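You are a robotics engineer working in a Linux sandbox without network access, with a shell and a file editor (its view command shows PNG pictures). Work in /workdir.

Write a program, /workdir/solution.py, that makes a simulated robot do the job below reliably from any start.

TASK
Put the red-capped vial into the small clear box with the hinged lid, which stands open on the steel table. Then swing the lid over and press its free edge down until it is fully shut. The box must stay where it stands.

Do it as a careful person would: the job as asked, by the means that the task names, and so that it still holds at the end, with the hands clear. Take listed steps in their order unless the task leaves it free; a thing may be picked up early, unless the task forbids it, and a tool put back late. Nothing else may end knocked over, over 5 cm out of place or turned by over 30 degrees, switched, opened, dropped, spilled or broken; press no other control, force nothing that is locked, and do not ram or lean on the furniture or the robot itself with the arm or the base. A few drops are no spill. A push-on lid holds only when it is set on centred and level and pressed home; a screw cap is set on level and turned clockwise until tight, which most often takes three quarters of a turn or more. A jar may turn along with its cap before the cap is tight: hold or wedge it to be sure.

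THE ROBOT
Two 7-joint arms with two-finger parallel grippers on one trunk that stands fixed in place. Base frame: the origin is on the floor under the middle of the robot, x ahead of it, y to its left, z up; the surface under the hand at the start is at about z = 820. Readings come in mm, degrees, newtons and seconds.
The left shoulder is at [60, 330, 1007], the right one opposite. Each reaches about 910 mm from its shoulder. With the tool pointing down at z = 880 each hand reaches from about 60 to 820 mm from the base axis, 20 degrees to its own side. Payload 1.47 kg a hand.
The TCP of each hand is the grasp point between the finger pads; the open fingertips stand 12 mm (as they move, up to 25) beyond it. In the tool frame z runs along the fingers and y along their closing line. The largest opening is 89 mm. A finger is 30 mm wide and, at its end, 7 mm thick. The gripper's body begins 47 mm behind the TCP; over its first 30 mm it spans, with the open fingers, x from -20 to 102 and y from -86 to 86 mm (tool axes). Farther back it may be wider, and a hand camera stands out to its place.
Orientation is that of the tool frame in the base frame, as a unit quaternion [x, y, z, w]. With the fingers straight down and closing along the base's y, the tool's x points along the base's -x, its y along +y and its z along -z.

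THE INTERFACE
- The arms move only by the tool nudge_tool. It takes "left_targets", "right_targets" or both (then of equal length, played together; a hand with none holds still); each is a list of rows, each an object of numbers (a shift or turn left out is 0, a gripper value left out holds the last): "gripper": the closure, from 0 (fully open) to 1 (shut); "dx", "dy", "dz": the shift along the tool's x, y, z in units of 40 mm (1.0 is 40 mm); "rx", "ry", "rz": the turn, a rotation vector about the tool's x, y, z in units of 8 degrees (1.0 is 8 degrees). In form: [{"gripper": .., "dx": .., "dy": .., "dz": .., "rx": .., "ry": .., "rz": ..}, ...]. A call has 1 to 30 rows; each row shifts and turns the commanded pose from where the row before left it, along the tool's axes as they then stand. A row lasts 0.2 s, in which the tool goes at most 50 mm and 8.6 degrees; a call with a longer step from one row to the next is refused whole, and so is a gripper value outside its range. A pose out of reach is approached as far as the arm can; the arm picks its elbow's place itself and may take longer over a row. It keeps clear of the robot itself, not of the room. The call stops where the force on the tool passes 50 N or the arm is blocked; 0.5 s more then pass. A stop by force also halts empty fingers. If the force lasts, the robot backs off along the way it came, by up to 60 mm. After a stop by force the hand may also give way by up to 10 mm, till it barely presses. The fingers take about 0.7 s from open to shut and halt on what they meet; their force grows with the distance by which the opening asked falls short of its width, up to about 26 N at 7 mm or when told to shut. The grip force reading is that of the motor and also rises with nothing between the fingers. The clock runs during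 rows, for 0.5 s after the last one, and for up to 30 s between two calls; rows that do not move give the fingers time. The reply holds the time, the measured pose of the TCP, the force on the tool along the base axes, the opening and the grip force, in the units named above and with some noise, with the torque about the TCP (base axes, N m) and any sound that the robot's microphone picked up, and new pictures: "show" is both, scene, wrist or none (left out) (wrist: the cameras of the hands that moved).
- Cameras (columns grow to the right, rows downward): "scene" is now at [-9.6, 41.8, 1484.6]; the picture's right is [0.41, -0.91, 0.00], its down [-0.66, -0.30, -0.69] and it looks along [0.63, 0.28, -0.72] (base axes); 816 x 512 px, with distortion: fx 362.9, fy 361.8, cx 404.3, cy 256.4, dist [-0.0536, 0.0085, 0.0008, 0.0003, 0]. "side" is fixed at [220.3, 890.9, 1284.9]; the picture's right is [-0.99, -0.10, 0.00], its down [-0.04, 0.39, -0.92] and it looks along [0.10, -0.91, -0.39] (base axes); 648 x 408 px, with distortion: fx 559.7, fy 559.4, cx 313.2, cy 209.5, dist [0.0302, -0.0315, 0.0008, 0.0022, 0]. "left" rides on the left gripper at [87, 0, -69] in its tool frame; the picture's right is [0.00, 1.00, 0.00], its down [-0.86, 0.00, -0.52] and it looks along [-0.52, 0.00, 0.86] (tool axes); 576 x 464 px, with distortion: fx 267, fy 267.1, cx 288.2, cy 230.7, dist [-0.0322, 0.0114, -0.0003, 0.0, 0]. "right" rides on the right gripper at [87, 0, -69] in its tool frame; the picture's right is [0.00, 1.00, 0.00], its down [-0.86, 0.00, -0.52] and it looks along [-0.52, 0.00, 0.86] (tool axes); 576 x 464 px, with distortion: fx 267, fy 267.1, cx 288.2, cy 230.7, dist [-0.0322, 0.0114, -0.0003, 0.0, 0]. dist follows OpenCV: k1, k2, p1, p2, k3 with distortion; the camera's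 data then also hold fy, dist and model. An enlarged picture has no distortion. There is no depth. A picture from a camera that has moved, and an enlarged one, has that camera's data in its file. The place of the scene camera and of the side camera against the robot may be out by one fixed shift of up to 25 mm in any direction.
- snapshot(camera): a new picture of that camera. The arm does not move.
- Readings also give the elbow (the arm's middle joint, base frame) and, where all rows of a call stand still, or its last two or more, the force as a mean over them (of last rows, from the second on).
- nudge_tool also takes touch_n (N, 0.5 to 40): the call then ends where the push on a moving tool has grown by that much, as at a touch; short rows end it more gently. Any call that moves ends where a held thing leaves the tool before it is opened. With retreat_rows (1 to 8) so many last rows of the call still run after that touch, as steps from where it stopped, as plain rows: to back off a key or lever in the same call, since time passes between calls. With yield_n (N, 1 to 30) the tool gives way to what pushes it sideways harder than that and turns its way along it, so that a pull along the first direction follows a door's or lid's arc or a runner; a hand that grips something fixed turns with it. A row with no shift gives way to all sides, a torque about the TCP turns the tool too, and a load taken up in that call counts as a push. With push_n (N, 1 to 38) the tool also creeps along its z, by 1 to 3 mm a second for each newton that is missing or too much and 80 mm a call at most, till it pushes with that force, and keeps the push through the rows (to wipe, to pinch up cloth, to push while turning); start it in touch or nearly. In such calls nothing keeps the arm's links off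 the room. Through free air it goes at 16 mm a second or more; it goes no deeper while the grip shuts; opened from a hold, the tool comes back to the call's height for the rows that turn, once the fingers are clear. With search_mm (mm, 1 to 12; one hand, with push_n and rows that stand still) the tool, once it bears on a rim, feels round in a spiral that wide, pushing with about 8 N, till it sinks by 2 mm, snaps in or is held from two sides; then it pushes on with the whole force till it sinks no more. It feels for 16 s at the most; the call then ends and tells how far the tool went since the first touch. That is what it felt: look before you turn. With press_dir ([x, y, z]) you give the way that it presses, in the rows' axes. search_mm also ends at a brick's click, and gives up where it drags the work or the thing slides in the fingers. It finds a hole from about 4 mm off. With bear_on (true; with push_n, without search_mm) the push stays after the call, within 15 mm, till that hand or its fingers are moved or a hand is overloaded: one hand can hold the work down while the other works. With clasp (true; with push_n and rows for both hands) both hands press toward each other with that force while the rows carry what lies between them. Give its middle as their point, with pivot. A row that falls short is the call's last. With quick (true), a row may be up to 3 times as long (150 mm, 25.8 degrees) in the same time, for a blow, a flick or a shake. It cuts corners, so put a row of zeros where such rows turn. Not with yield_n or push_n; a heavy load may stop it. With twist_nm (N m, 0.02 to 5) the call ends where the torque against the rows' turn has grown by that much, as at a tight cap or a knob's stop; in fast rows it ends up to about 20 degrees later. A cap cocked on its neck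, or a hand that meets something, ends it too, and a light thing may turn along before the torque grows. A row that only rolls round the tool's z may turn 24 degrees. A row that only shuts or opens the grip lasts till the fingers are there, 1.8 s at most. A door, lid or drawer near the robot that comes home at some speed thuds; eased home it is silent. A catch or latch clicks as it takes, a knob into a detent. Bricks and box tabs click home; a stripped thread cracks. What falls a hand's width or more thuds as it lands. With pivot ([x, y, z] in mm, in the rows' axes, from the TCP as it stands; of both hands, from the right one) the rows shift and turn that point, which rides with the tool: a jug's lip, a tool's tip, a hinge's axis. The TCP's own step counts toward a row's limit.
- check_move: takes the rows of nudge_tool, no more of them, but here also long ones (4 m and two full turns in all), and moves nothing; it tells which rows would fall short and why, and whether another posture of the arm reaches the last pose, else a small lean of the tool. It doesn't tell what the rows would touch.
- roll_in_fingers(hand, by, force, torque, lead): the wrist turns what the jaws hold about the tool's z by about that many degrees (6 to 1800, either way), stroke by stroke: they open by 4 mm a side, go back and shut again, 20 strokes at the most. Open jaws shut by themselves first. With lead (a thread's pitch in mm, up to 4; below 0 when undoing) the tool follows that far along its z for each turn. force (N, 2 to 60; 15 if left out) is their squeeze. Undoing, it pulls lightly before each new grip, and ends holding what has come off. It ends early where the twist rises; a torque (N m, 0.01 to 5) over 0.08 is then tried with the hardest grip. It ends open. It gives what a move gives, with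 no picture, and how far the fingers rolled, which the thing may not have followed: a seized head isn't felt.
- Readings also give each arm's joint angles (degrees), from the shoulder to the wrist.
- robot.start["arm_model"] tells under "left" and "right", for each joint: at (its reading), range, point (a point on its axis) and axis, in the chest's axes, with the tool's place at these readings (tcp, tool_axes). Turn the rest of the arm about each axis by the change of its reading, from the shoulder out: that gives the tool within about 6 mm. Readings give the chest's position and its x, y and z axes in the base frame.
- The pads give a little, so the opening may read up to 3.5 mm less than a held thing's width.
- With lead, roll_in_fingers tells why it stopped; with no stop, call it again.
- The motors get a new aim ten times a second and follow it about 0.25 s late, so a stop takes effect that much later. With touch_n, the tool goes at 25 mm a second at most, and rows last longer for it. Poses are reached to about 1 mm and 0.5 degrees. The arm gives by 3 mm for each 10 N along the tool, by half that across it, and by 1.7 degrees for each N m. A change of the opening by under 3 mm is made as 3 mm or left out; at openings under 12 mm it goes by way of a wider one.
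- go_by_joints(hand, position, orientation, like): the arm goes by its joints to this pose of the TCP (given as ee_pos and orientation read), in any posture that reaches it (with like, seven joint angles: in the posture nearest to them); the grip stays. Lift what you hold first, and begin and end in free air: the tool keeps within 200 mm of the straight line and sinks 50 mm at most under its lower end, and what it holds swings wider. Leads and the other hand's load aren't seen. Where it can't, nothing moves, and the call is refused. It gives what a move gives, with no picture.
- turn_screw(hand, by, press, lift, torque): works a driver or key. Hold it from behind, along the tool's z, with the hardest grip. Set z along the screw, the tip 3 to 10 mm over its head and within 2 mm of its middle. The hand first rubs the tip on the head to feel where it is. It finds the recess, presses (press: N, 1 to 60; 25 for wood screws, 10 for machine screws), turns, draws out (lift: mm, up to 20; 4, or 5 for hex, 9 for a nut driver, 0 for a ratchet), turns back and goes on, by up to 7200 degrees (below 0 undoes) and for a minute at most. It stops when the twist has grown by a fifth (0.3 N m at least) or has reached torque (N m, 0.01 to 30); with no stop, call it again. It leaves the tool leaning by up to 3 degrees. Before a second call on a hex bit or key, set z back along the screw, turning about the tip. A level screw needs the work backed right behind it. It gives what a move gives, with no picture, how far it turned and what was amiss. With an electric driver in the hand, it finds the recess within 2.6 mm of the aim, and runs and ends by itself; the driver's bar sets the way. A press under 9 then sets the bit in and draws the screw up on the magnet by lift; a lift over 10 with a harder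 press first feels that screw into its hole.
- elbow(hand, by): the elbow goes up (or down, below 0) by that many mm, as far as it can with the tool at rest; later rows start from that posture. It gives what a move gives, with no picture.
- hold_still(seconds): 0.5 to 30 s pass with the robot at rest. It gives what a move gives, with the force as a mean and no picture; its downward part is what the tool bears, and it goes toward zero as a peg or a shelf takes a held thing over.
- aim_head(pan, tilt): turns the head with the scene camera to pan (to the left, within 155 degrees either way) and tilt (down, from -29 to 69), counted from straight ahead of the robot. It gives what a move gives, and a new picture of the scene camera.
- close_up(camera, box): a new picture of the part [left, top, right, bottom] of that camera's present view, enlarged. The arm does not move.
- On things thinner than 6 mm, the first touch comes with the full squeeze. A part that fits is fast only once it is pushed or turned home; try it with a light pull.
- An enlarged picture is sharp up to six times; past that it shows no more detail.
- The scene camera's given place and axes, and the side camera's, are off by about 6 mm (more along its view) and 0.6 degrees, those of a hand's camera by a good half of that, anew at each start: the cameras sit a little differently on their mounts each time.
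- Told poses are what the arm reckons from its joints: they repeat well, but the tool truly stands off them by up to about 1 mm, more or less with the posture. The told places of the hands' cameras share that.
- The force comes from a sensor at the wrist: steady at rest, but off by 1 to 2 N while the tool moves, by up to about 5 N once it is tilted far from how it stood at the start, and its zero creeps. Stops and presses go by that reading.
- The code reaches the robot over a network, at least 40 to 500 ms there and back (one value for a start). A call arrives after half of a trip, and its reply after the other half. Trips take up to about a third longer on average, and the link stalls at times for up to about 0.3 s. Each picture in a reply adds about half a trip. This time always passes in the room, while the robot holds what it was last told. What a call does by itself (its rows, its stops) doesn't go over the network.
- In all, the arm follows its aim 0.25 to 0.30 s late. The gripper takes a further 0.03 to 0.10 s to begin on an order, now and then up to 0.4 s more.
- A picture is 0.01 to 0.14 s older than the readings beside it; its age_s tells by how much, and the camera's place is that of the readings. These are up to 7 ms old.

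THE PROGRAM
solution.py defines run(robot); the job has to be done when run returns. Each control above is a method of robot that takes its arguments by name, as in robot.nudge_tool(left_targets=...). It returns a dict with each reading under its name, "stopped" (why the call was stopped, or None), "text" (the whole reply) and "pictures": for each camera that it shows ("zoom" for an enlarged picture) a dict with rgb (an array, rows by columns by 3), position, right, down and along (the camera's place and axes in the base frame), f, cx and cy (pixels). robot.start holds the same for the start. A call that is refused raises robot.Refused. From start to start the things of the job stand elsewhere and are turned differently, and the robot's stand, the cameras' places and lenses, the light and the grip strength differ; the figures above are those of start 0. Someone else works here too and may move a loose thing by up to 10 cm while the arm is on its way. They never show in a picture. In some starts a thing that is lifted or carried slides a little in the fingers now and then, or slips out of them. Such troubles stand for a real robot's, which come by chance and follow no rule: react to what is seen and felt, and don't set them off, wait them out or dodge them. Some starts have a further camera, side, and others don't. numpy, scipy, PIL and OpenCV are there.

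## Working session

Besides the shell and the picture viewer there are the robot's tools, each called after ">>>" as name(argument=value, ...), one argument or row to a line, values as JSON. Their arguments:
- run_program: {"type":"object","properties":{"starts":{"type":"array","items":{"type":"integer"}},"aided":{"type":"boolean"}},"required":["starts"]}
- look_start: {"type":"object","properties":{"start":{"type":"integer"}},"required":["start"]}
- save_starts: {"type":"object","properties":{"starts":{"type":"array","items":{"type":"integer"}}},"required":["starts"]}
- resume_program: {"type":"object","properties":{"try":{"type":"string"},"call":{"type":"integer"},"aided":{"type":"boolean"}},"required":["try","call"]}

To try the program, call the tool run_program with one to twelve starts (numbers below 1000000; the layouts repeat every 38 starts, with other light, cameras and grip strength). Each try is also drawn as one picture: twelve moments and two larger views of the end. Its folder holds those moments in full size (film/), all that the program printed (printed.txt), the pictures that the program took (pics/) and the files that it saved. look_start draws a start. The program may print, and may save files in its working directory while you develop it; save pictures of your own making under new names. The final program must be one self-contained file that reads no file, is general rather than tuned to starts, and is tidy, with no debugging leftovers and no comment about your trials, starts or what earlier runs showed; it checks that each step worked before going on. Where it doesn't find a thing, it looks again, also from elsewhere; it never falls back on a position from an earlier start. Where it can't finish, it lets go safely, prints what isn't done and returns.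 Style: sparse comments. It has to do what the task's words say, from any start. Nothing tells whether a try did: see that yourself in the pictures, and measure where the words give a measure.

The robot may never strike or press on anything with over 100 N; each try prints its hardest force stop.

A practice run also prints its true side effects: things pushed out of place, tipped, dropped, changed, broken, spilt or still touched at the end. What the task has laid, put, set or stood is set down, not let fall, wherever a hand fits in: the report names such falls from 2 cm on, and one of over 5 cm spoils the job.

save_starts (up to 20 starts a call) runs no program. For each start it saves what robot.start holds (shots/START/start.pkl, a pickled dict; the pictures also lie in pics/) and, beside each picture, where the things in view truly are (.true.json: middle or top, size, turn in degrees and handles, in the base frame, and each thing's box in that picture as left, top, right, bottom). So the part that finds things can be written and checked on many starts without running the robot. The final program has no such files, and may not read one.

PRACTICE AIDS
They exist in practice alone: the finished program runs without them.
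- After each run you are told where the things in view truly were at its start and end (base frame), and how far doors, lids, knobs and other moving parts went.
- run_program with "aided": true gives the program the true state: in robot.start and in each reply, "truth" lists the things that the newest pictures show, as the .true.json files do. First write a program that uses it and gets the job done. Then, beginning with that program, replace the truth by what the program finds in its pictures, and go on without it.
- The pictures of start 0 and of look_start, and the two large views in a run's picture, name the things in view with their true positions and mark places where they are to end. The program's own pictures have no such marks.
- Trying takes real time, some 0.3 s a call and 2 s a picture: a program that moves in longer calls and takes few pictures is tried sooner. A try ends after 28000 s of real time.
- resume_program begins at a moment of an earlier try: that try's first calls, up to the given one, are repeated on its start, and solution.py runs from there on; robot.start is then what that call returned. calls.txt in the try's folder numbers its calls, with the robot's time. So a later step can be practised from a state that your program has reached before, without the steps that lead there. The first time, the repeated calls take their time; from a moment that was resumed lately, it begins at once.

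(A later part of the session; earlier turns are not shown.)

>>> run_program(
  starts=[45,46,47,48,49,50,51,52],
  aided=true,
)

```text
start 45: the program ran to its end; ended at 108 s after 52 calls; force stops 0; side effects: none; picture: runs/009_start45/film.png
truly, at the start (base frame, mm): red-capped vial middle [465.0, 104.0, 839.0], turned -3.0 degrees; lidded sample box top [488.0, -21.0, 823.0], turned 32.0 degrees; sample box lid middle [463.0, 18.0, 900.0], turned to 110.1 degrees (shut 0.0, open 115.0); front dust flap middle [554.0, 120.0, 873.0], turned to 112.0 degrees (shut 0.0, open 150.0); lidded sample box middle [488.0, -21.0, 843.0], turned 32.0 degrees; packed vial middle [574.0, 130.0, 841.0], turned 153.0 degrees; packed vial middle [576.0, 113.0, 841.0], turned -75.0 degrees; flip-off cap middle [598.0, 205.0, 856.0], turned -90.0 degrees; carton lid middle [620.0, 95.0, 877.0], turned to 125.0 degrees (shut 0.0, open 165.0); packed vial middle [595.0, 132.0, 841.0], turned 81.0 degrees; packed vial middle [597.0, 115.0, 841.0], turned -37.0 degrees; front dust flap middle [629.0, -109.0, 873.0], turned to 112.0 degrees (shut 0.0, open 150.0); green-capped vial middle [598.0, 205.0, 837.0], turned -90.0 degrees; packed vial middle [617.0, 133.0, 841.0], turned 39.0 degrees; packed vial middle [618.0, 116.0, 841.0], turned 126.0 degrees; filled carton middle [618.0, 125.0, 840.0], turned -86.0 degrees
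truly, at the end (base frame, mm): red-capped vial middle [490.0, -21.0, 843.0], turned -120.0 degrees; lidded sample box top [488.0, -21.0, 823.0], turned 32.0 degrees; sample box lid middle [490.0, -23.0, 868.0], turned to -0.0 degrees (shut 0.0, open 115.0); lidded sample box middle [488.0, -21.0, 843.0], turned 32.0 degrees; front dust flap middle [629.0, -109.0, 873.0], turned to 112.0 degrees (shut 0.0, open 150.0); rear dust flap middle [638.0, 20.0, 873.0], turned to 118.0 degrees (shut 0.0, open 150.0); carton lid middle [663.0, -47.0, 877.0], turned to 125.0 degrees (shut 0.0, open 165.0); front dust flap middle [554.0, 120.0, 873.0], turned to 112.0 degrees (shut 0.0, open 150.0); empty carton middle [633.0, -45.0, 840.0], turned -4.0 degrees; carton lid middle [620.0, 95.0, 877.0], turned to 125.0 degrees (shut 0.0, open 165.0); packed vial middle [576.0, 113.0, 841.0], turned -75.0 degrees; packed vial middle [597.0, 115.0, 841.0], turned -37.0 degrees; packed vial middle [574.0, 130.0, 841.0], turned 153.0 degrees; packed vial middle [618.0, 116.0, 841.0], turned 126.0 degrees; packed vial middle [595.0, 132.0, 841.0], turned 81.0 degrees; filled carton middle [618.0, 125.0, 840.0], turned -86.0 degrees
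truly, parts that move: sample box lid turns from 0 (shut) to 115 (open) degrees: 110.1 at the start, -0 to 110.1 on the way, -0 at the end; front dust flap turns from 0 (shut) to 150 (open) degrees: 112 at the start, 112 to 112 on the way, 112 at the end; carton lid turns from 0 (shut) to 165 (open) degrees: 125 at the start, 125 to 125 on the way, 125 at the end; front dust flap turns from 0 (shut) to 150 (open) degrees: 112 at the start, 112 to 112 on the way, 112 at the end; front dust flap turns from 0 (shut) to 150 (open) degrees: 112 at the start, 112 to 112 on the way, 112 at the end; carton lid turns from 0 (shut) to 165 (open) degrees: 125 at the start, 125 to 125 on the way, 125 at the end; carton lid turns from 0 (shut) to 165 (open) degrees: 125 at the start, 125 to 125 on the way, 125 at the end; rear dust flap turns from 0 (shut) to 150 (open) degrees: 118 at the start, 118 to 118 on the way, 118 at the end
Done: the vial is in the box and the lid is shut.

start 46: the program ran to its end; ended at 76 s after 49 calls; force stops 0; side effects: none; picture: runs/009_start46/film.png
truly, at the start (base frame, mm): red-capped vial middle [413.0, -132.0, 839.0], turned 171.0 degrees; lidded sample box top [633.0, 229.0, 823.0], turned -48.0 degrees; sample box lid middle [668.0, 260.0, 900.0], turned to 110.1 degrees (shut 0.0, open 115.0); front dust flap middle [695.0, 70.0, 873.0], turned to 112.0 degrees (shut 0.0, open 150.0); packed vial middle [715.0, 80.0, 841.0], turned 153.0 degrees; carton lid middle [761.0, 45.0, 877.0], turned to 125.0 degrees (shut 0.0, open 165.0); lidded sample box middle [633.0, 229.0, 843.0], turned -48.0 degrees; packed vial middle [738.0, 65.0, 841.0], turned -37.0 degrees; packed vial middle [736.0, 82.0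, 841.0], turned 81.0 degrees; carton drawer middle [487.0, 164.0, 700.0], slid to 0.0 (shut 0.0, open 300.0); rear dust flap middle [779.0, -30.0, 873.0], turned to 118.0 degrees (shut 0.0, open 150.0)
truly, at the end (base frame, mm): red-capped vial middle [633.0, 230.0, 843.0], turned -147.0 degrees; lidded sample box top [633.0, 229.0, 823.0], turned -48.0 degrees; sample box lid middle [631.0, 227.0, 868.0], turned to -0.0 degrees (shut 0.0, open 115.0); lidded sample box middle [633.0, 229.0, 843.0], turned -48.0 degrees; flip-off cap middle [739.0, 155.0, 856.0], turned -90.0 degrees; front dust flap middle [695.0, 70.0, 873.0], turned to 112.0 degrees (shut 0.0, open 150.0); green-capped vial middle [739.0, 155.0, 837.0], turned -90.0 degrees; packed vial middle [715.0, 80.0, 841.0], turned 153.0 degrees; packed vial middle [736.0, 82.0, 841.0], turned 81.0 degrees; front dust flap middle [705.0, 411.0, 873.0], turned to 112.0 degrees (shut 0.0, open 150.0); carton lid middle [761.0, 45.0, 877.0], turned to 125.0 degrees (shut 0.0, open 165.0); packed vial middle [738.0, 65.0, 841.0], turned -37.0 degrees; packed vial middle [758.0, 83.0, 841.0], turned 39.0 degrees; carton lid middle [769.0, 382.0, 877.0], turned to 125.0 degrees (shut 0.0, open 165.0); filled carton middle [759.0, 75.0, 840.0], turned -86.0 degrees; packed vial middle [759.0, 66.0, 841.0], turned 126.0 degrees
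truly, parts that move: sample box lid turns from 0 (shut) to 115 (open) degrees: 110.1 at the start, -0 to 110.1 on the way, -0 at the end; front dust flap turns from 0 (shut) to 150 (open) degrees: 112 at the start, 112 to 112 on the way, 112 at the end; carton lid turns from 0 (shut) to 165 (open) degrees: 125 at the start, 125 to 125 on the way, 125 at the end; carton drawer slides from 0 (shut) to 300 (open) mm: 0 at the start, 0 to 0 on the way, 0 at the end; rear dust flap turns from 0 (shut) to 150 (open) degrees: 118 at the start, 118 to 118 on the way, 118 at the end; front dust flap turns from 0 (shut) to 150 (open) degrees: 112 at the start, 112 to 112 on the way, 112 at the end; carton lid turns from 0 (shut) to 165 (open) degrees: 125 at the start, 125 to 125 on the way, 125 at the end; front dust flap turns from 0 (shut) to 150 (open) degrees: 112 at the start, 112 to 112 on the way, 112 at the end
Done: the vial is in the box and the lid is shut.

start 47: the program ran to its end; ended at 81 s after 49 calls; force stops 0; side effects: none; picture: runs/009_start47/film.png
truly, at the start (base frame, mm): red-capped vial middle [483.0, -14.0, 839.0], turned 16.0 degrees; lidded sample box top [481.0, 273.0, 823.0], turned -23.0 degrees; sample box lid middle [499.0, 316.0, 900.0], turned to 110.1 degrees (shut 0.0, open 115.0); front dust flap middle [558.0, 120.0, 873.0], turned to 112.0 degrees (shut 0.0, open 150.0); carton lid middle [624.0, 95.0, 877.0], turned to 125.0 degrees (shut 0.0, open 165.0); packed vial middle [580.0, 113.0, 841.0], turned -75.0 degrees; rear dust flap middle [642.0, 20.0, 873.0], turned to 118.0 degrees (shut 0.0, open 150.0); packed vial middle [578.0, 130.0, 841.0], turned 153.0 degrees; packed vial middle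 [601.0, 115.0, 841.0], turned -37.0 degrees; packed vial middle [599.0, 132.0, 841.0], turned 81.0 degrees; front dust flap middle [633.0, -109.0, 873.0], turned to 112.0 degrees (shut 0.0, open 150.0); carton lid middle [667.0, -47.0, 877.0], turned to 125.0 degrees (shut 0.0, open 165.0); packed vial middle [622.0, 116.0, 841.0], turned 126.0 degrees; packed vial middle [621.0, 133.0, 841.0], turned 39.0 degrees; filled carton middle [622.0, 125.0, 840.0], turned -86.0 degrees; empty carton middle [637.0, -45.0, 840.0], turned -4.0 degrees
truly, at the end (base frame, mm): red-capped vial middle [484.0, 271.0, 843.0], turned 44.0 degrees; lidded sample box top [482.0, 273.0, 823.0], turned -23.0 degrees; sample box lid middle [481.0, 270.0, 868.0], turned to -0.0 degrees (shut 0.0, open 115.0); lidded sample box middle [482.0, 273.0, 843.0], turned -23.0 degrees; front dust flap middle [558.0, 120.0, 873.0], turned to 112.0 degrees (shut 0.0, open 150.0); flip-off cap middle [602.0, 205.0, 856.0], turned -90.0 degrees; green-capped vial middle [602.0, 205.0, 837.0], turned -90.0 degrees; packed vial middle [578.0, 130.0, 841.0], turned 153.0 degrees; packed vial middle [599.0, 132.0, 841.0], turned 81.0 degrees; packed vial middle [580.0, 113.0, 841.0], turned -75.0 degrees; carton lid middle [624.0, 95.0, 877.0], turned to 125.0 degrees (shut 0.0, open 165.0); packed vial middle [601.0, 115.0, 841.0], turned -37.0 degrees; packed vial middle [621.0, 133.0, 841.0], turned 39.0 degrees; filled carton middle [622.0, 125.0, 840.0], turned -86.0 degrees; packed vial middle [622.0, 116.0, 841.0], turned 126.0 degrees; front dust flap middle [568.0, 461.0, 873.0], turned to 112.0 degrees (shut 0.0, open 150.0)
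truly, parts that move: sample box lid turns from 0 (shut) to 115 (open) degrees: 110.1 at the start, -0 to 110.1 on the way, -0 at the end; front dust flap turns from 0 (shut) to 150 (open) degrees: 112 at the start, 112 to 112 on the way, 112 at the end; carton lid turns from 0 (shut) to 165 (open) degrees: 125 at the start, 125 to 125 on the way, 125 at the end; rear dust flap turns from 0 (shut) to 150 (open) degrees: 118 at the start, 118 to 118 on the way, 118 at the end; front dust flap turns from 0 (shut) to 150 (open) degrees: 112 at the start, 112 to 112 on the way, 112 at the end; carton lid turns from 0 (shut) to 165 (open) degrees: 125 at the start, 125 to 125 on the way, 125 at the end; front dust flap turns from 0 (shut) to 150 (open) degrees: 112 at the start, 112 to 112 on the way, 112 at the end; carton lid turns from 0 (shut) to 165 (open) degrees: 125 at the start, 125 to 125 on the way, 125 at the end
Done: the vial is in the box and the lid is shut.

start 48: the program ran to its end; ended at 81 s after 48 calls; force stops 0; side effects: none; picture: runs/009_start48/film.png
truly, at the start (base frame, mm): red-capped vial middle [415.0, -124.0, 839.0], turned -57.0 degrees; lidded sample box top [430.0, 212.0, 823.0], turned -43.0 degrees; sample box lid middle [462.0, 246.0, 900.0], turned to 110.1 degrees (shut 0.0, open 115.0); lidded sample box middle [430.0, 212.0, 843.0], turned -43.0 degrees; front dust flap middle [668.0, -59.0, 873.0], turned to 112.0 degrees (shut 0.0, open 150.0); front dust flap middle [593.0, 170.0, 873.0], turned to 112.0 degrees (shut 0.0, open 150.0); carton lid middle [702.0, 3.0, 877.0], turned to 125.0 degrees (shut 0.0, open 165.0); flip-off cap middle [637.0, 255.0, 856.0], turned -90.0 degrees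; rear dust flap middle [677.0, 70.0, 873.0], turned to 118.0 degrees (shut 0.0, open 150.0); empty carton middle [672.0, 5.0, 840.0], turned -4.0 degrees; green-capped vial middle [637.0, 255.0, 837.0], turned -90.0 degrees; packed vial middle [613.0, 180.0, 841.0], turned 153.0 degrees; front dust flap middle [603.0, 511.0, 873.0], turned to 112.0 degrees (shut 0.0, open 150.0); carton lid middle [659.0, 145.0, 877.0], turned to 125.0 degrees (shut 0.0, open 165.0); packed vial middle [615.0, 163.0, 841.0], turned -75.0 degrees; packed vial middle [634.0, 182.0, 841.0], turned 81.0 degrees
truly, at the end (base frame, mm): red-capped vial middle [431.0, 212.0, 843.0], turned -19.0 degrees; lidded sample box top [431.0, 211.0, 823.0], turned -43.0 degrees; sample box lid middle [429.0, 210.0, 868.0], turned to -0.0 degrees (shut 0.0, open 115.0); lidded sample box middle [431.0, 211.0, 843.0], turned -43.0 degrees; front dust flap middle [593.0, 170.0, 873.0], turned to 112.0 degrees (shut 0.0, open 150.0); packed vial middle [613.0, 180.0, 841.0], turned 153.0 degrees; packed vial middle [615.0, 163.0, 841.0], turned -75.0 degrees; flip-off cap middle [637.0, 255.0, 856.0], turned -90.0 degrees; carton lid middle [659.0, 145.0, 877.0], turned to 125.0 degrees (shut 0.0, open 165.0); packed vial middle [636.0, 165.0, 841.0], turned -37.0 degrees; green-capped vial middle [637.0, 255.0, 837.0], turned -90.0 degrees; packed vial middle [656.0, 183.0, 841.0], turned 39.0 degrees; packed vial middle [657.0, 166.0, 841.0], turned 126.0 degrees; filled carton middle [657.0, 175.0, 840.0], turned -86.0 degrees; packed vial middle [679.0, 185.0, 841.0], turned -176.0 degrees; packed vial middle [679.0, 168.0, 841.0], turned 77.0 degrees
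truly, parts that move: sample box lid turns from 0 (shut) to 115 (open) degrees: 110.1 at the start, -0 to 110.1 on the way, -0 at the end; front dust flap turns from 0 (shut) to 150 (open) degrees: 112 at the start, 112 to 112 on the way, 112 at the end; front dust flap turns from 0 (shut) to 150 (open) degrees: 112 at the start, 112 to 112 on the way, 112 at the end; carton lid turns from 0 (shut) to 165 (open) degrees: 125 at the start, 125 to 125 on the way, 125 at the end; rear dust flap turns from 0 (shut) to 150 (open) degrees: 118 at the start, 118 to 118 on the way, 118 at the end; front dust flap turns from 0 (shut) to 150 (open) degrees: 112 at the start, 112 to 112 on the way, 112 at the end; carton lid turns from 0 (shut) to 165 (open) degrees: 125 at the start, 125 to 125 on the way, 125 at the end; carton lid turns from 0 (shut) to 165 (open) degrees: 125 at the start, 125 to 125 on the way, 125 at the end
Done: the vial is in the box and the lid is shut.

start 49: the program ran to its end; ended at 96 s after 49 calls; force stops 0; side effects: none; picture: runs/009_start49/film.png
truly, at the start (base frame, mm): red-capped vial middle [573.0, 52.0, 839.0], turned 14.0 degrees; lidded sample box top [436.0, 287.0, 823.0], turned -63.0 degrees; sample box lid middle [478.0, 308.0, 900.0], turned to 110.1 degrees (shut 0.0, open 115.0); front dust flap middle [590.0, 511.0, 873.0], turned to 112.0 degrees (shut 0.0, open 150.0); lidded sample box middle [436.0, 287.0, 843.0], turned -63.0 degrees; carton lid middle [654.0, 482.0, 877.0], turned to 125.0 degrees (shut 0.0, open 165.0); front dust flap middle [580.0, 170.0, 873.0], turned to 112.0 degrees (shut 0.0, open 150.0); oil-stained carton middle [654.0, 512.0, 840.0], turned -90.0 degrees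; flip-off cap middle [624.0, 255.0, 856.0], turned -90.0 degrees; carton lid middle [646.0, 145.0, 877.0], turned to 125.0 degrees (shut 0.0, open 165.0); packed vial middle [602.0, 163.0, 841.0], turned -75.0 degrees; rear dust flap middle [664.0, 70.0, 873.0], turned to 118.0 degrees (shut 0.0, open 150.0); packed vial middle [600.0, 180.0, 841.0], turned 153.0 degrees; green-capped vial middle [624.0, 255.0, 837.0], turned -90.0 degrees; packed vial middle [623.0, 165.0, 841.0], turned -37.0 degrees; rear dust flap middle [720.0, 511.0, 873.0], turned to 118.0 degrees (shut 0.0, open 150.0)
truly, at the end (base frame, mm): red-capped vial middle [437.0, 287.0, 843.0], turned 40.0 degrees; lidded sample box top [436.0, 287.0, 823.0], turned -63.0 degrees; sample box lid middle [434.0, 286.0, 868.0], turned to -0.0 degrees (shut 0.0, open 115.0); lidded sample box middle [436.0, 287.0, 843.0], turned -63.0 degrees; front dust flap middle [580.0, 170.0, 873.0], turned to 112.0 degrees (shut 0.0, open 150.0); flip-off cap middle [624.0, 255.0, 856.0], turned -90.0 degrees; green-capped vial middle [624.0, 255.0, 837.0], turned -90.0 degrees; packed vial middle [621.0, 182.0, 841.0], turned 81.0 degrees; packed vial middle [623.0, 165.0, 841.0], turned -37.0 degrees; carton lid middle [646.0, 145.0, 877.0], turned to 125.0 degrees (shut 0.0, open 165.0); packed vial middle [643.0, 183.0, 841.0], turned 39.0 degrees; packed vial middle [644.0, 166.0, 841.0], turned 126.0 degrees; filled carton middle [644.0, 175.0, 840.0], turned -86.0 degrees; packed vial middle [666.0, 185.0, 841.0], turned -176.0 degrees; front dust flap middle [590.0, 511.0, 873.0], turned to 112.0 degrees (shut 0.0, open 150.0); packed vial middle [666.0, 168.0, 841.0], turned 77.0 degrees
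truly, parts that move: sample box lid turns from 0 (shut) to 115 (open) degrees: 110.1 at the start, -0 to 110.1 on the way, -0 at the end; front dust flap turns from 0 (shut) to 150 (open) degrees: 112 at the start, 112 to 112 on the way, 112 at the end; carton lid turns from 0 (shut) to 165 (open) degrees: 125 at the start, 125 to 125 on the way, 125 at the end; front dust flap turns from 0 (shut) to 150 (open) degrees: 112 at the start, 112 to 112 on the way, 112 at the end; carton lid turns from 0 (shut) to 165 (open) degrees: 125 at the start, 125 to 125 on the way, 125 at the end; rear dust flap turns from 0 (shut) to 150 (open) degrees: 118 at the start, 118 to 118 on the way, 118 at the end; rear dust flap turns from 0 (shut) to 150 (open) degrees: 118 at the start, 118 to 118 on the way, 118 at the end; carton lid turns from 0 (shut) to 165 (open) degrees: 125 at the start, 125 to 125 on the way, 125 at the end
Done: the vial is in the box and the lid is shut.

start 50: the program ran to its end; ended at 78 s after 48 calls; force stops 0; side effects: none; picture: runs/009_start50/film.png
truly, at the start (base frame, mm): red-capped vial middle [465.0, -223.0, 839.0], turned -74.0 degrees; lidded sample box top [556.0, -13.0, 823.0], turned -168.0 degrees; sample box lid middle [566.0, -58.0, 900.0], turned to 110.1 degrees (shut 0.0, open 115.0); lidded sample box middle [556.0, -13.0, 843.0], turned -168.0 degrees; front dust flap middle [691.0, -109.0, 873.0], turned to 112.0 degrees (shut 0.0, open 150.0); transparent box middle [695.0, -230.0, 847.0], turned -88.0 degrees; front dust flap middle [616.0, 120.0, 873.0], turned to 112.0 degrees (shut 0.0, open 150.0); carton lid middle [725.0, -47.0, 877.0], turned to 125.0 degrees (shut 0.0, open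 165.0); empty carton middle [695.0, -45.0, 840.0], turned -4.0 degrees; tool drawer middle [537.0, -218.0, 700.0], slid to 0.0 (shut 0.0, open 300.0); vial rack middle [690.0, -375.0, 829.0], turned -90.0 degrees; rear dust flap middle [700.0, 20.0, 873.0], turned to 118.0 degrees (shut 0.0, open 150.0); packed vial middle [636.0, 130.0, 841.0], turned 153.0 degrees; packed vial middle [638.0, 113.0, 841.0], turned -75.0 degrees; carton lid middle [682.0, 95.0, 877.0], turned to 125.0 degrees (shut 0.0, open 165.0); flip-off cap middle [660.0, 205.0, 856.0], turned -90.0 degrees
truly, at the end (base frame, mm): red-capped vial middle [559.0, -13.0, 843.0], turned -52.0 degrees; lidded sample box top [557.0, -13.0, 823.0], turned -167.0 degrees; sample box lid middle [556.0, -10.0, 868.0], turned to -0.0 degrees (shut 0.0, open 115.0); lidded sample box middle [557.0, -13.0, 843.0], turned -167.0 degrees; front dust flap middle [616.0, 120.0, 873.0], turned to 112.0 degrees (shut 0.0, open 150.0); rear dust flap middle [700.0, 20.0, 873.0], turned to 118.0 degrees (shut 0.0, open 150.0); carton lid middle [682.0, 95.0, 877.0], turned to 125.0 degrees (shut 0.0, open 165.0); packed vial middle [638.0, 113.0, 841.0], turned -75.0 degrees; carton lid middle [725.0, -47.0, 877.0], turned to 125.0 degrees (shut 0.0, open 165.0); packed vial middle [636.0, 130.0, 841.0], turned 153.0 degrees; packed vial middle [659.0, 115.0, 841.0], turned -37.0 degrees; front dust flap middle [691.0, -109.0, 873.0], turned to 112.0 degrees (shut 0.0, open 150.0); packed vial middle [657.0, 132.0, 841.0], turned 81.0 degrees; empty carton middle [695.0, -45.0, 840.0], turned -4.0 degrees; packed vial middle [680.0, 116.0, 841.0], turned 126.0 degrees; packed vial middle [679.0, 133.0, 841.0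], turned 39.0 degrees
truly, parts that move: sample box lid turns from 0 (shut) to 115 (open) degrees: 110.1 at the start, -0 to 110.1 on the way, -0 at the end; front dust flap turns from 0 (shut) to 150 (open) degrees: 112 at the start, 112 to 112 on the way, 112 at the end; front dust flap turns from 0 (shut) to 150 (open) degrees: 112 at the start, 112 to 112 on the way, 112 at the end; carton lid turns from 0 (shut) to 165 (open) degrees: 125 at the start, 125 to 125 on the way, 125 at the end; tool drawer slides from 0 (shut) to 300 (open) mm: 0 at the start, 0 to 0 on the way, 0 at the end; rear dust flap turns from 0 (shut) to 150 (open) degrees: 118 at the start, 118 to 118 on the way, 118 at the end; carton lid turns from 0 (shut) to 165 (open) degrees: 125 at the start, 125 to 125 on the way, 125 at the end; front dust flap turns from 0 (shut) to 150 (open) degrees: 112 at the start, 112 to 112 on the way, 112 at the end
Done: the vial is in the box and the lid is shut.

start 51: the program ran to its end; ended at 72 s after 48 calls; force stops 0; side effects: none; picture: runs/009_start51/film.png
truly, at the start (base frame, mm): red-capped vial middle [521.0, -353.0, 839.0], turned 43.0 degrees; lidded sample box top [614.0, -104.0, 823.0], turned -84.0 degrees; sample box lid middle [660.0, -99.0, 900.0], turned to 110.1 degrees (shut 0.0, open 115.0); front dust flap middle [690.0, 70.0, 873.0], turned to 112.0 degrees (shut 0.0, open 150.0); lidded sample box middle [614.0, -104.0, 843.0], turned -84.0 degrees; carton drawer middle [487.0, 164.0, 700.0], slid to 0.0 (shut 0.0, open 300.0); tool drawer middle [487.0, -268.0, 700.0], slid to 0.0 (shut 0.0, open 300.0); packed vial middle [712.0, 63.0, 841.0], turned -75.0 degrees; flip-off cap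 middle [734.0, 155.0, 856.0], turned -90.0 degrees; packed vial middle [731.0, 82.0, 841.0], turned 81.0 degrees; packed vial middle [733.0, 65.0, 841.0], turned -37.0 degrees; carton lid middle [756.0, 45.0, 877.0], turned to 125.0 degrees (shut 0.0, open 165.0); green-capped vial middle [734.0, 155.0, 837.0], turned -90.0 degrees; packed vial middle [753.0, 83.0, 841.0], turned 39.0 degrees; packed vial middle [754.0, 66.0, 841.0], turned 126.0 degrees; filled carton middle [754.0, 75.0, 840.0], turned -86.0 degrees
truly, at the end (base frame, mm): red-capped vial middle [615.0, -105.0, 843.0], turned 65.0 degrees; lidded sample box top [614.0, -104.0, 823.0], turned -84.0 degrees; sample box lid middle [612.0, -104.0, 868.0], turned to -0.0 degrees (shut 0.0, open 115.0); lidded sample box middle [614.0, -104.0, 843.0], turned -84.0 degrees; front dust flap middle [765.0, -159.0, 873.0], turned to 112.0 degrees (shut 0.0, open 150.0); rear dust flap middle [774.0, -30.0, 873.0], turned to 118.0 degrees (shut 0.0, open 150.0); front dust flap middle [690.0, 70.0, 873.0], turned to 112.0 degrees (shut 0.0, open 150.0); carton lid middle [799.0, -97.0, 877.0], turned to 125.0 degrees (shut 0.0, open 165.0); empty carton middle [769.0, -95.0, 840.0], turned -4.0 degrees; carton lid middle [756.0, 45.0, 877.0], turned to 125.0 degrees (shut 0.0, open 165.0); packed vial middle [710.0, 80.0, 841.0], turned 153.0 degrees; packed vial middle [733.0, 65.0, 841.0], turned -37.0 degrees; packed vial middle [731.0, 82.0, 841.0], turned 81.0 degrees; packed vial middle [754.0, 66.0, 841.0], turned 126.0 degrees; filled carton middle [754.0, 75.0, 840.0], turned -86.0 degrees; packed vial middle [753.0, 83.0, 841.0], turned 39.0 degrees
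truly, parts that move: sample box lid turns from 0 (shut) to 115 (open) degrees: 110.1 at the start, -0 to 110.1 on the way, -0 at the end; front dust flap turns from 0 (shut) to 150 (open) degrees: 112 at the start, 112 to 112 on the way, 112 at the end; carton drawer slides from 0 (shut) to 300 (open) mm: 0 at the start, 0 to 0 on the way, 0 at the end; tool drawer slides from 0 (shut) to 300 (open) mm: 0 at the start, 0 to 0 on the way, 0 at the end; carton lid turns from 0 (shut) to 165 (open) degrees: 125 at the start, 125 to 125 on the way, 125 at the end; front dust flap turns from 0 (shut) to 150 (open) degrees: 112 at the start, 112 to 112 on the way, 112 at the end; rear dust flap turns from 0 (shut) to 150 (open) degrees: 118 at the start, 118 to 118 on the way, 118 at the end; carton lid turns from 0 (shut) to 165 (open) degrees: 125 at the start, 125 to 125 on the way, 125 at the end
Done: the vial is in the box and the lid is shut.

start 52: the program ran to its end; ended at 86 s after 51 calls; force stops 0; side effects: none; picture: runs/009_start52/film.png
truly, at the start (base frame, mm): red-capped vial middle [372.0, 20.0, 839.0], turned -29.0 degrees; lidded sample box top [456.0, 350.0, 823.0], turned -8.0 degrees; sample box lid middle [462.0, 396.0, 900.0], turned to 110.1 degrees (shut 0.0, open 115.0); front dust flap middle [690.0, 170.0, 873.0], turned to 112.0 degrees (shut 0.0, open 150.0); lidded sample box middle [456.0, 350.0, 843.0], turned -8.0 degrees; packed vial middle [712.0, 163.0, 841.0], turned -75.0 degrees; front dust flap middle [765.0, -59.0, 873.0], turned to 112.0 degrees (shut 0.0, open 150.0); carton lid middle [756.0, 145.0, 877.0], turned to 125.0 degrees (shut 0.0, open 165.0); rear dust flap middle [774.0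, 70.0, 873.0], turned to 118.0 degrees (shut 0.0, open 150.0); packed vial middle [710.0, 180.0, 841.0], turned 153.0 degrees; packed vial middle [733.0, 165.0, 841.0], turned -37.0 degrees; carton lid middle [799.0, 3.0, 877.0], turned to 125.0 degrees (shut 0.0, open 165.0); packed vial middle [731.0, 182.0, 841.0], turned 81.0 degrees; empty carton middle [769.0, 5.0, 840.0], turned -4.0 degrees; packed vial middle [754.0, 166.0, 841.0], turned 126.0 degrees; packed vial middle [753.0, 183.0, 841.0], turned 39.0 degrees
truly, at the end (base frame, mm): red-capped vial middle [457.0, 349.0, 843.0], turned 60.0 degrees; lidded sample box top [456.0, 350.0, 823.0], turned -8.0 degrees; sample box lid middle [456.0, 348.0, 868.0], turned to -0.0 degrees (shut 0.0, open 115.0); lidded sample box middle [456.0, 350.0, 843.0], turned -8.0 degrees; front dust flap middle [690.0, 170.0, 873.0], turned to 112.0 degrees (shut 0.0, open 150.0); flip-off cap middle [734.0, 255.0, 856.0], turned -90.0 degrees; carton drawer middle [487.0, 264.0, 700.0], slid to 0.0 (shut 0.0, open 300.0); packed vial middle [710.0, 180.0, 841.0], turned 153.0 degrees; green-capped vial middle [734.0, 255.0, 837.0], turned -90.0 degrees; packed vial middle [712.0, 163.0, 841.0], turned -75.0 degrees; packed vial middle [731.0, 182.0, 841.0], turned 81.0 degrees; packed vial middle [733.0, 165.0, 841.0], turned -37.0 degrees; carton lid middle [756.0, 145.0, 877.0], turned to 125.0 degrees (shut 0.0, open 165.0); packed vial middle [753.0, 183.0, 841.0], turned 39.0 degrees; filled carton middle [754.0, 175.0, 840.0], turned -86.0 degrees; packed vial middle [754.0, 166.0, 841.0], turned 126.0 degrees
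truly, parts that move: sample box lid turns from 0 (shut) to 115 (open) degrees: 110.1 at the start, -0 to 110.1 on the way, -0 at the end; front dust flap turns from 0 (shut) to 150 (open) degrees: 112 at the start, 112 to 112 on the way, 112 at the end; front dust flap turns from 0 (shut) to 150 (open) degrees: 112 at the start, 112 to 112 on the way, 112 at the end; carton lid turns from 0 (shut) to 165 (open) degrees: 125 at the start, 125 to 125 on the way, 125 at the end; rear dust flap turns from 0 (shut) to 150 (open) degrees: 118 at the start, 118 to 118 on the way, 118 at the end; carton lid turns from 0 (shut) to 165 (open) degrees: 125 at the start, 125 to 125 on the way, 125 at the end; start button slides from 0 (shut) to 4 (open) mm: -0 at the start, -0 to -0 on the way, -0 at the end; kitchen scale tare button slides from 0 (shut) to 2 (open) mm: -0 at the start, -0 to -0 on the way, -0 at the end
Done: the vial is in the box and the lid is shut.
```

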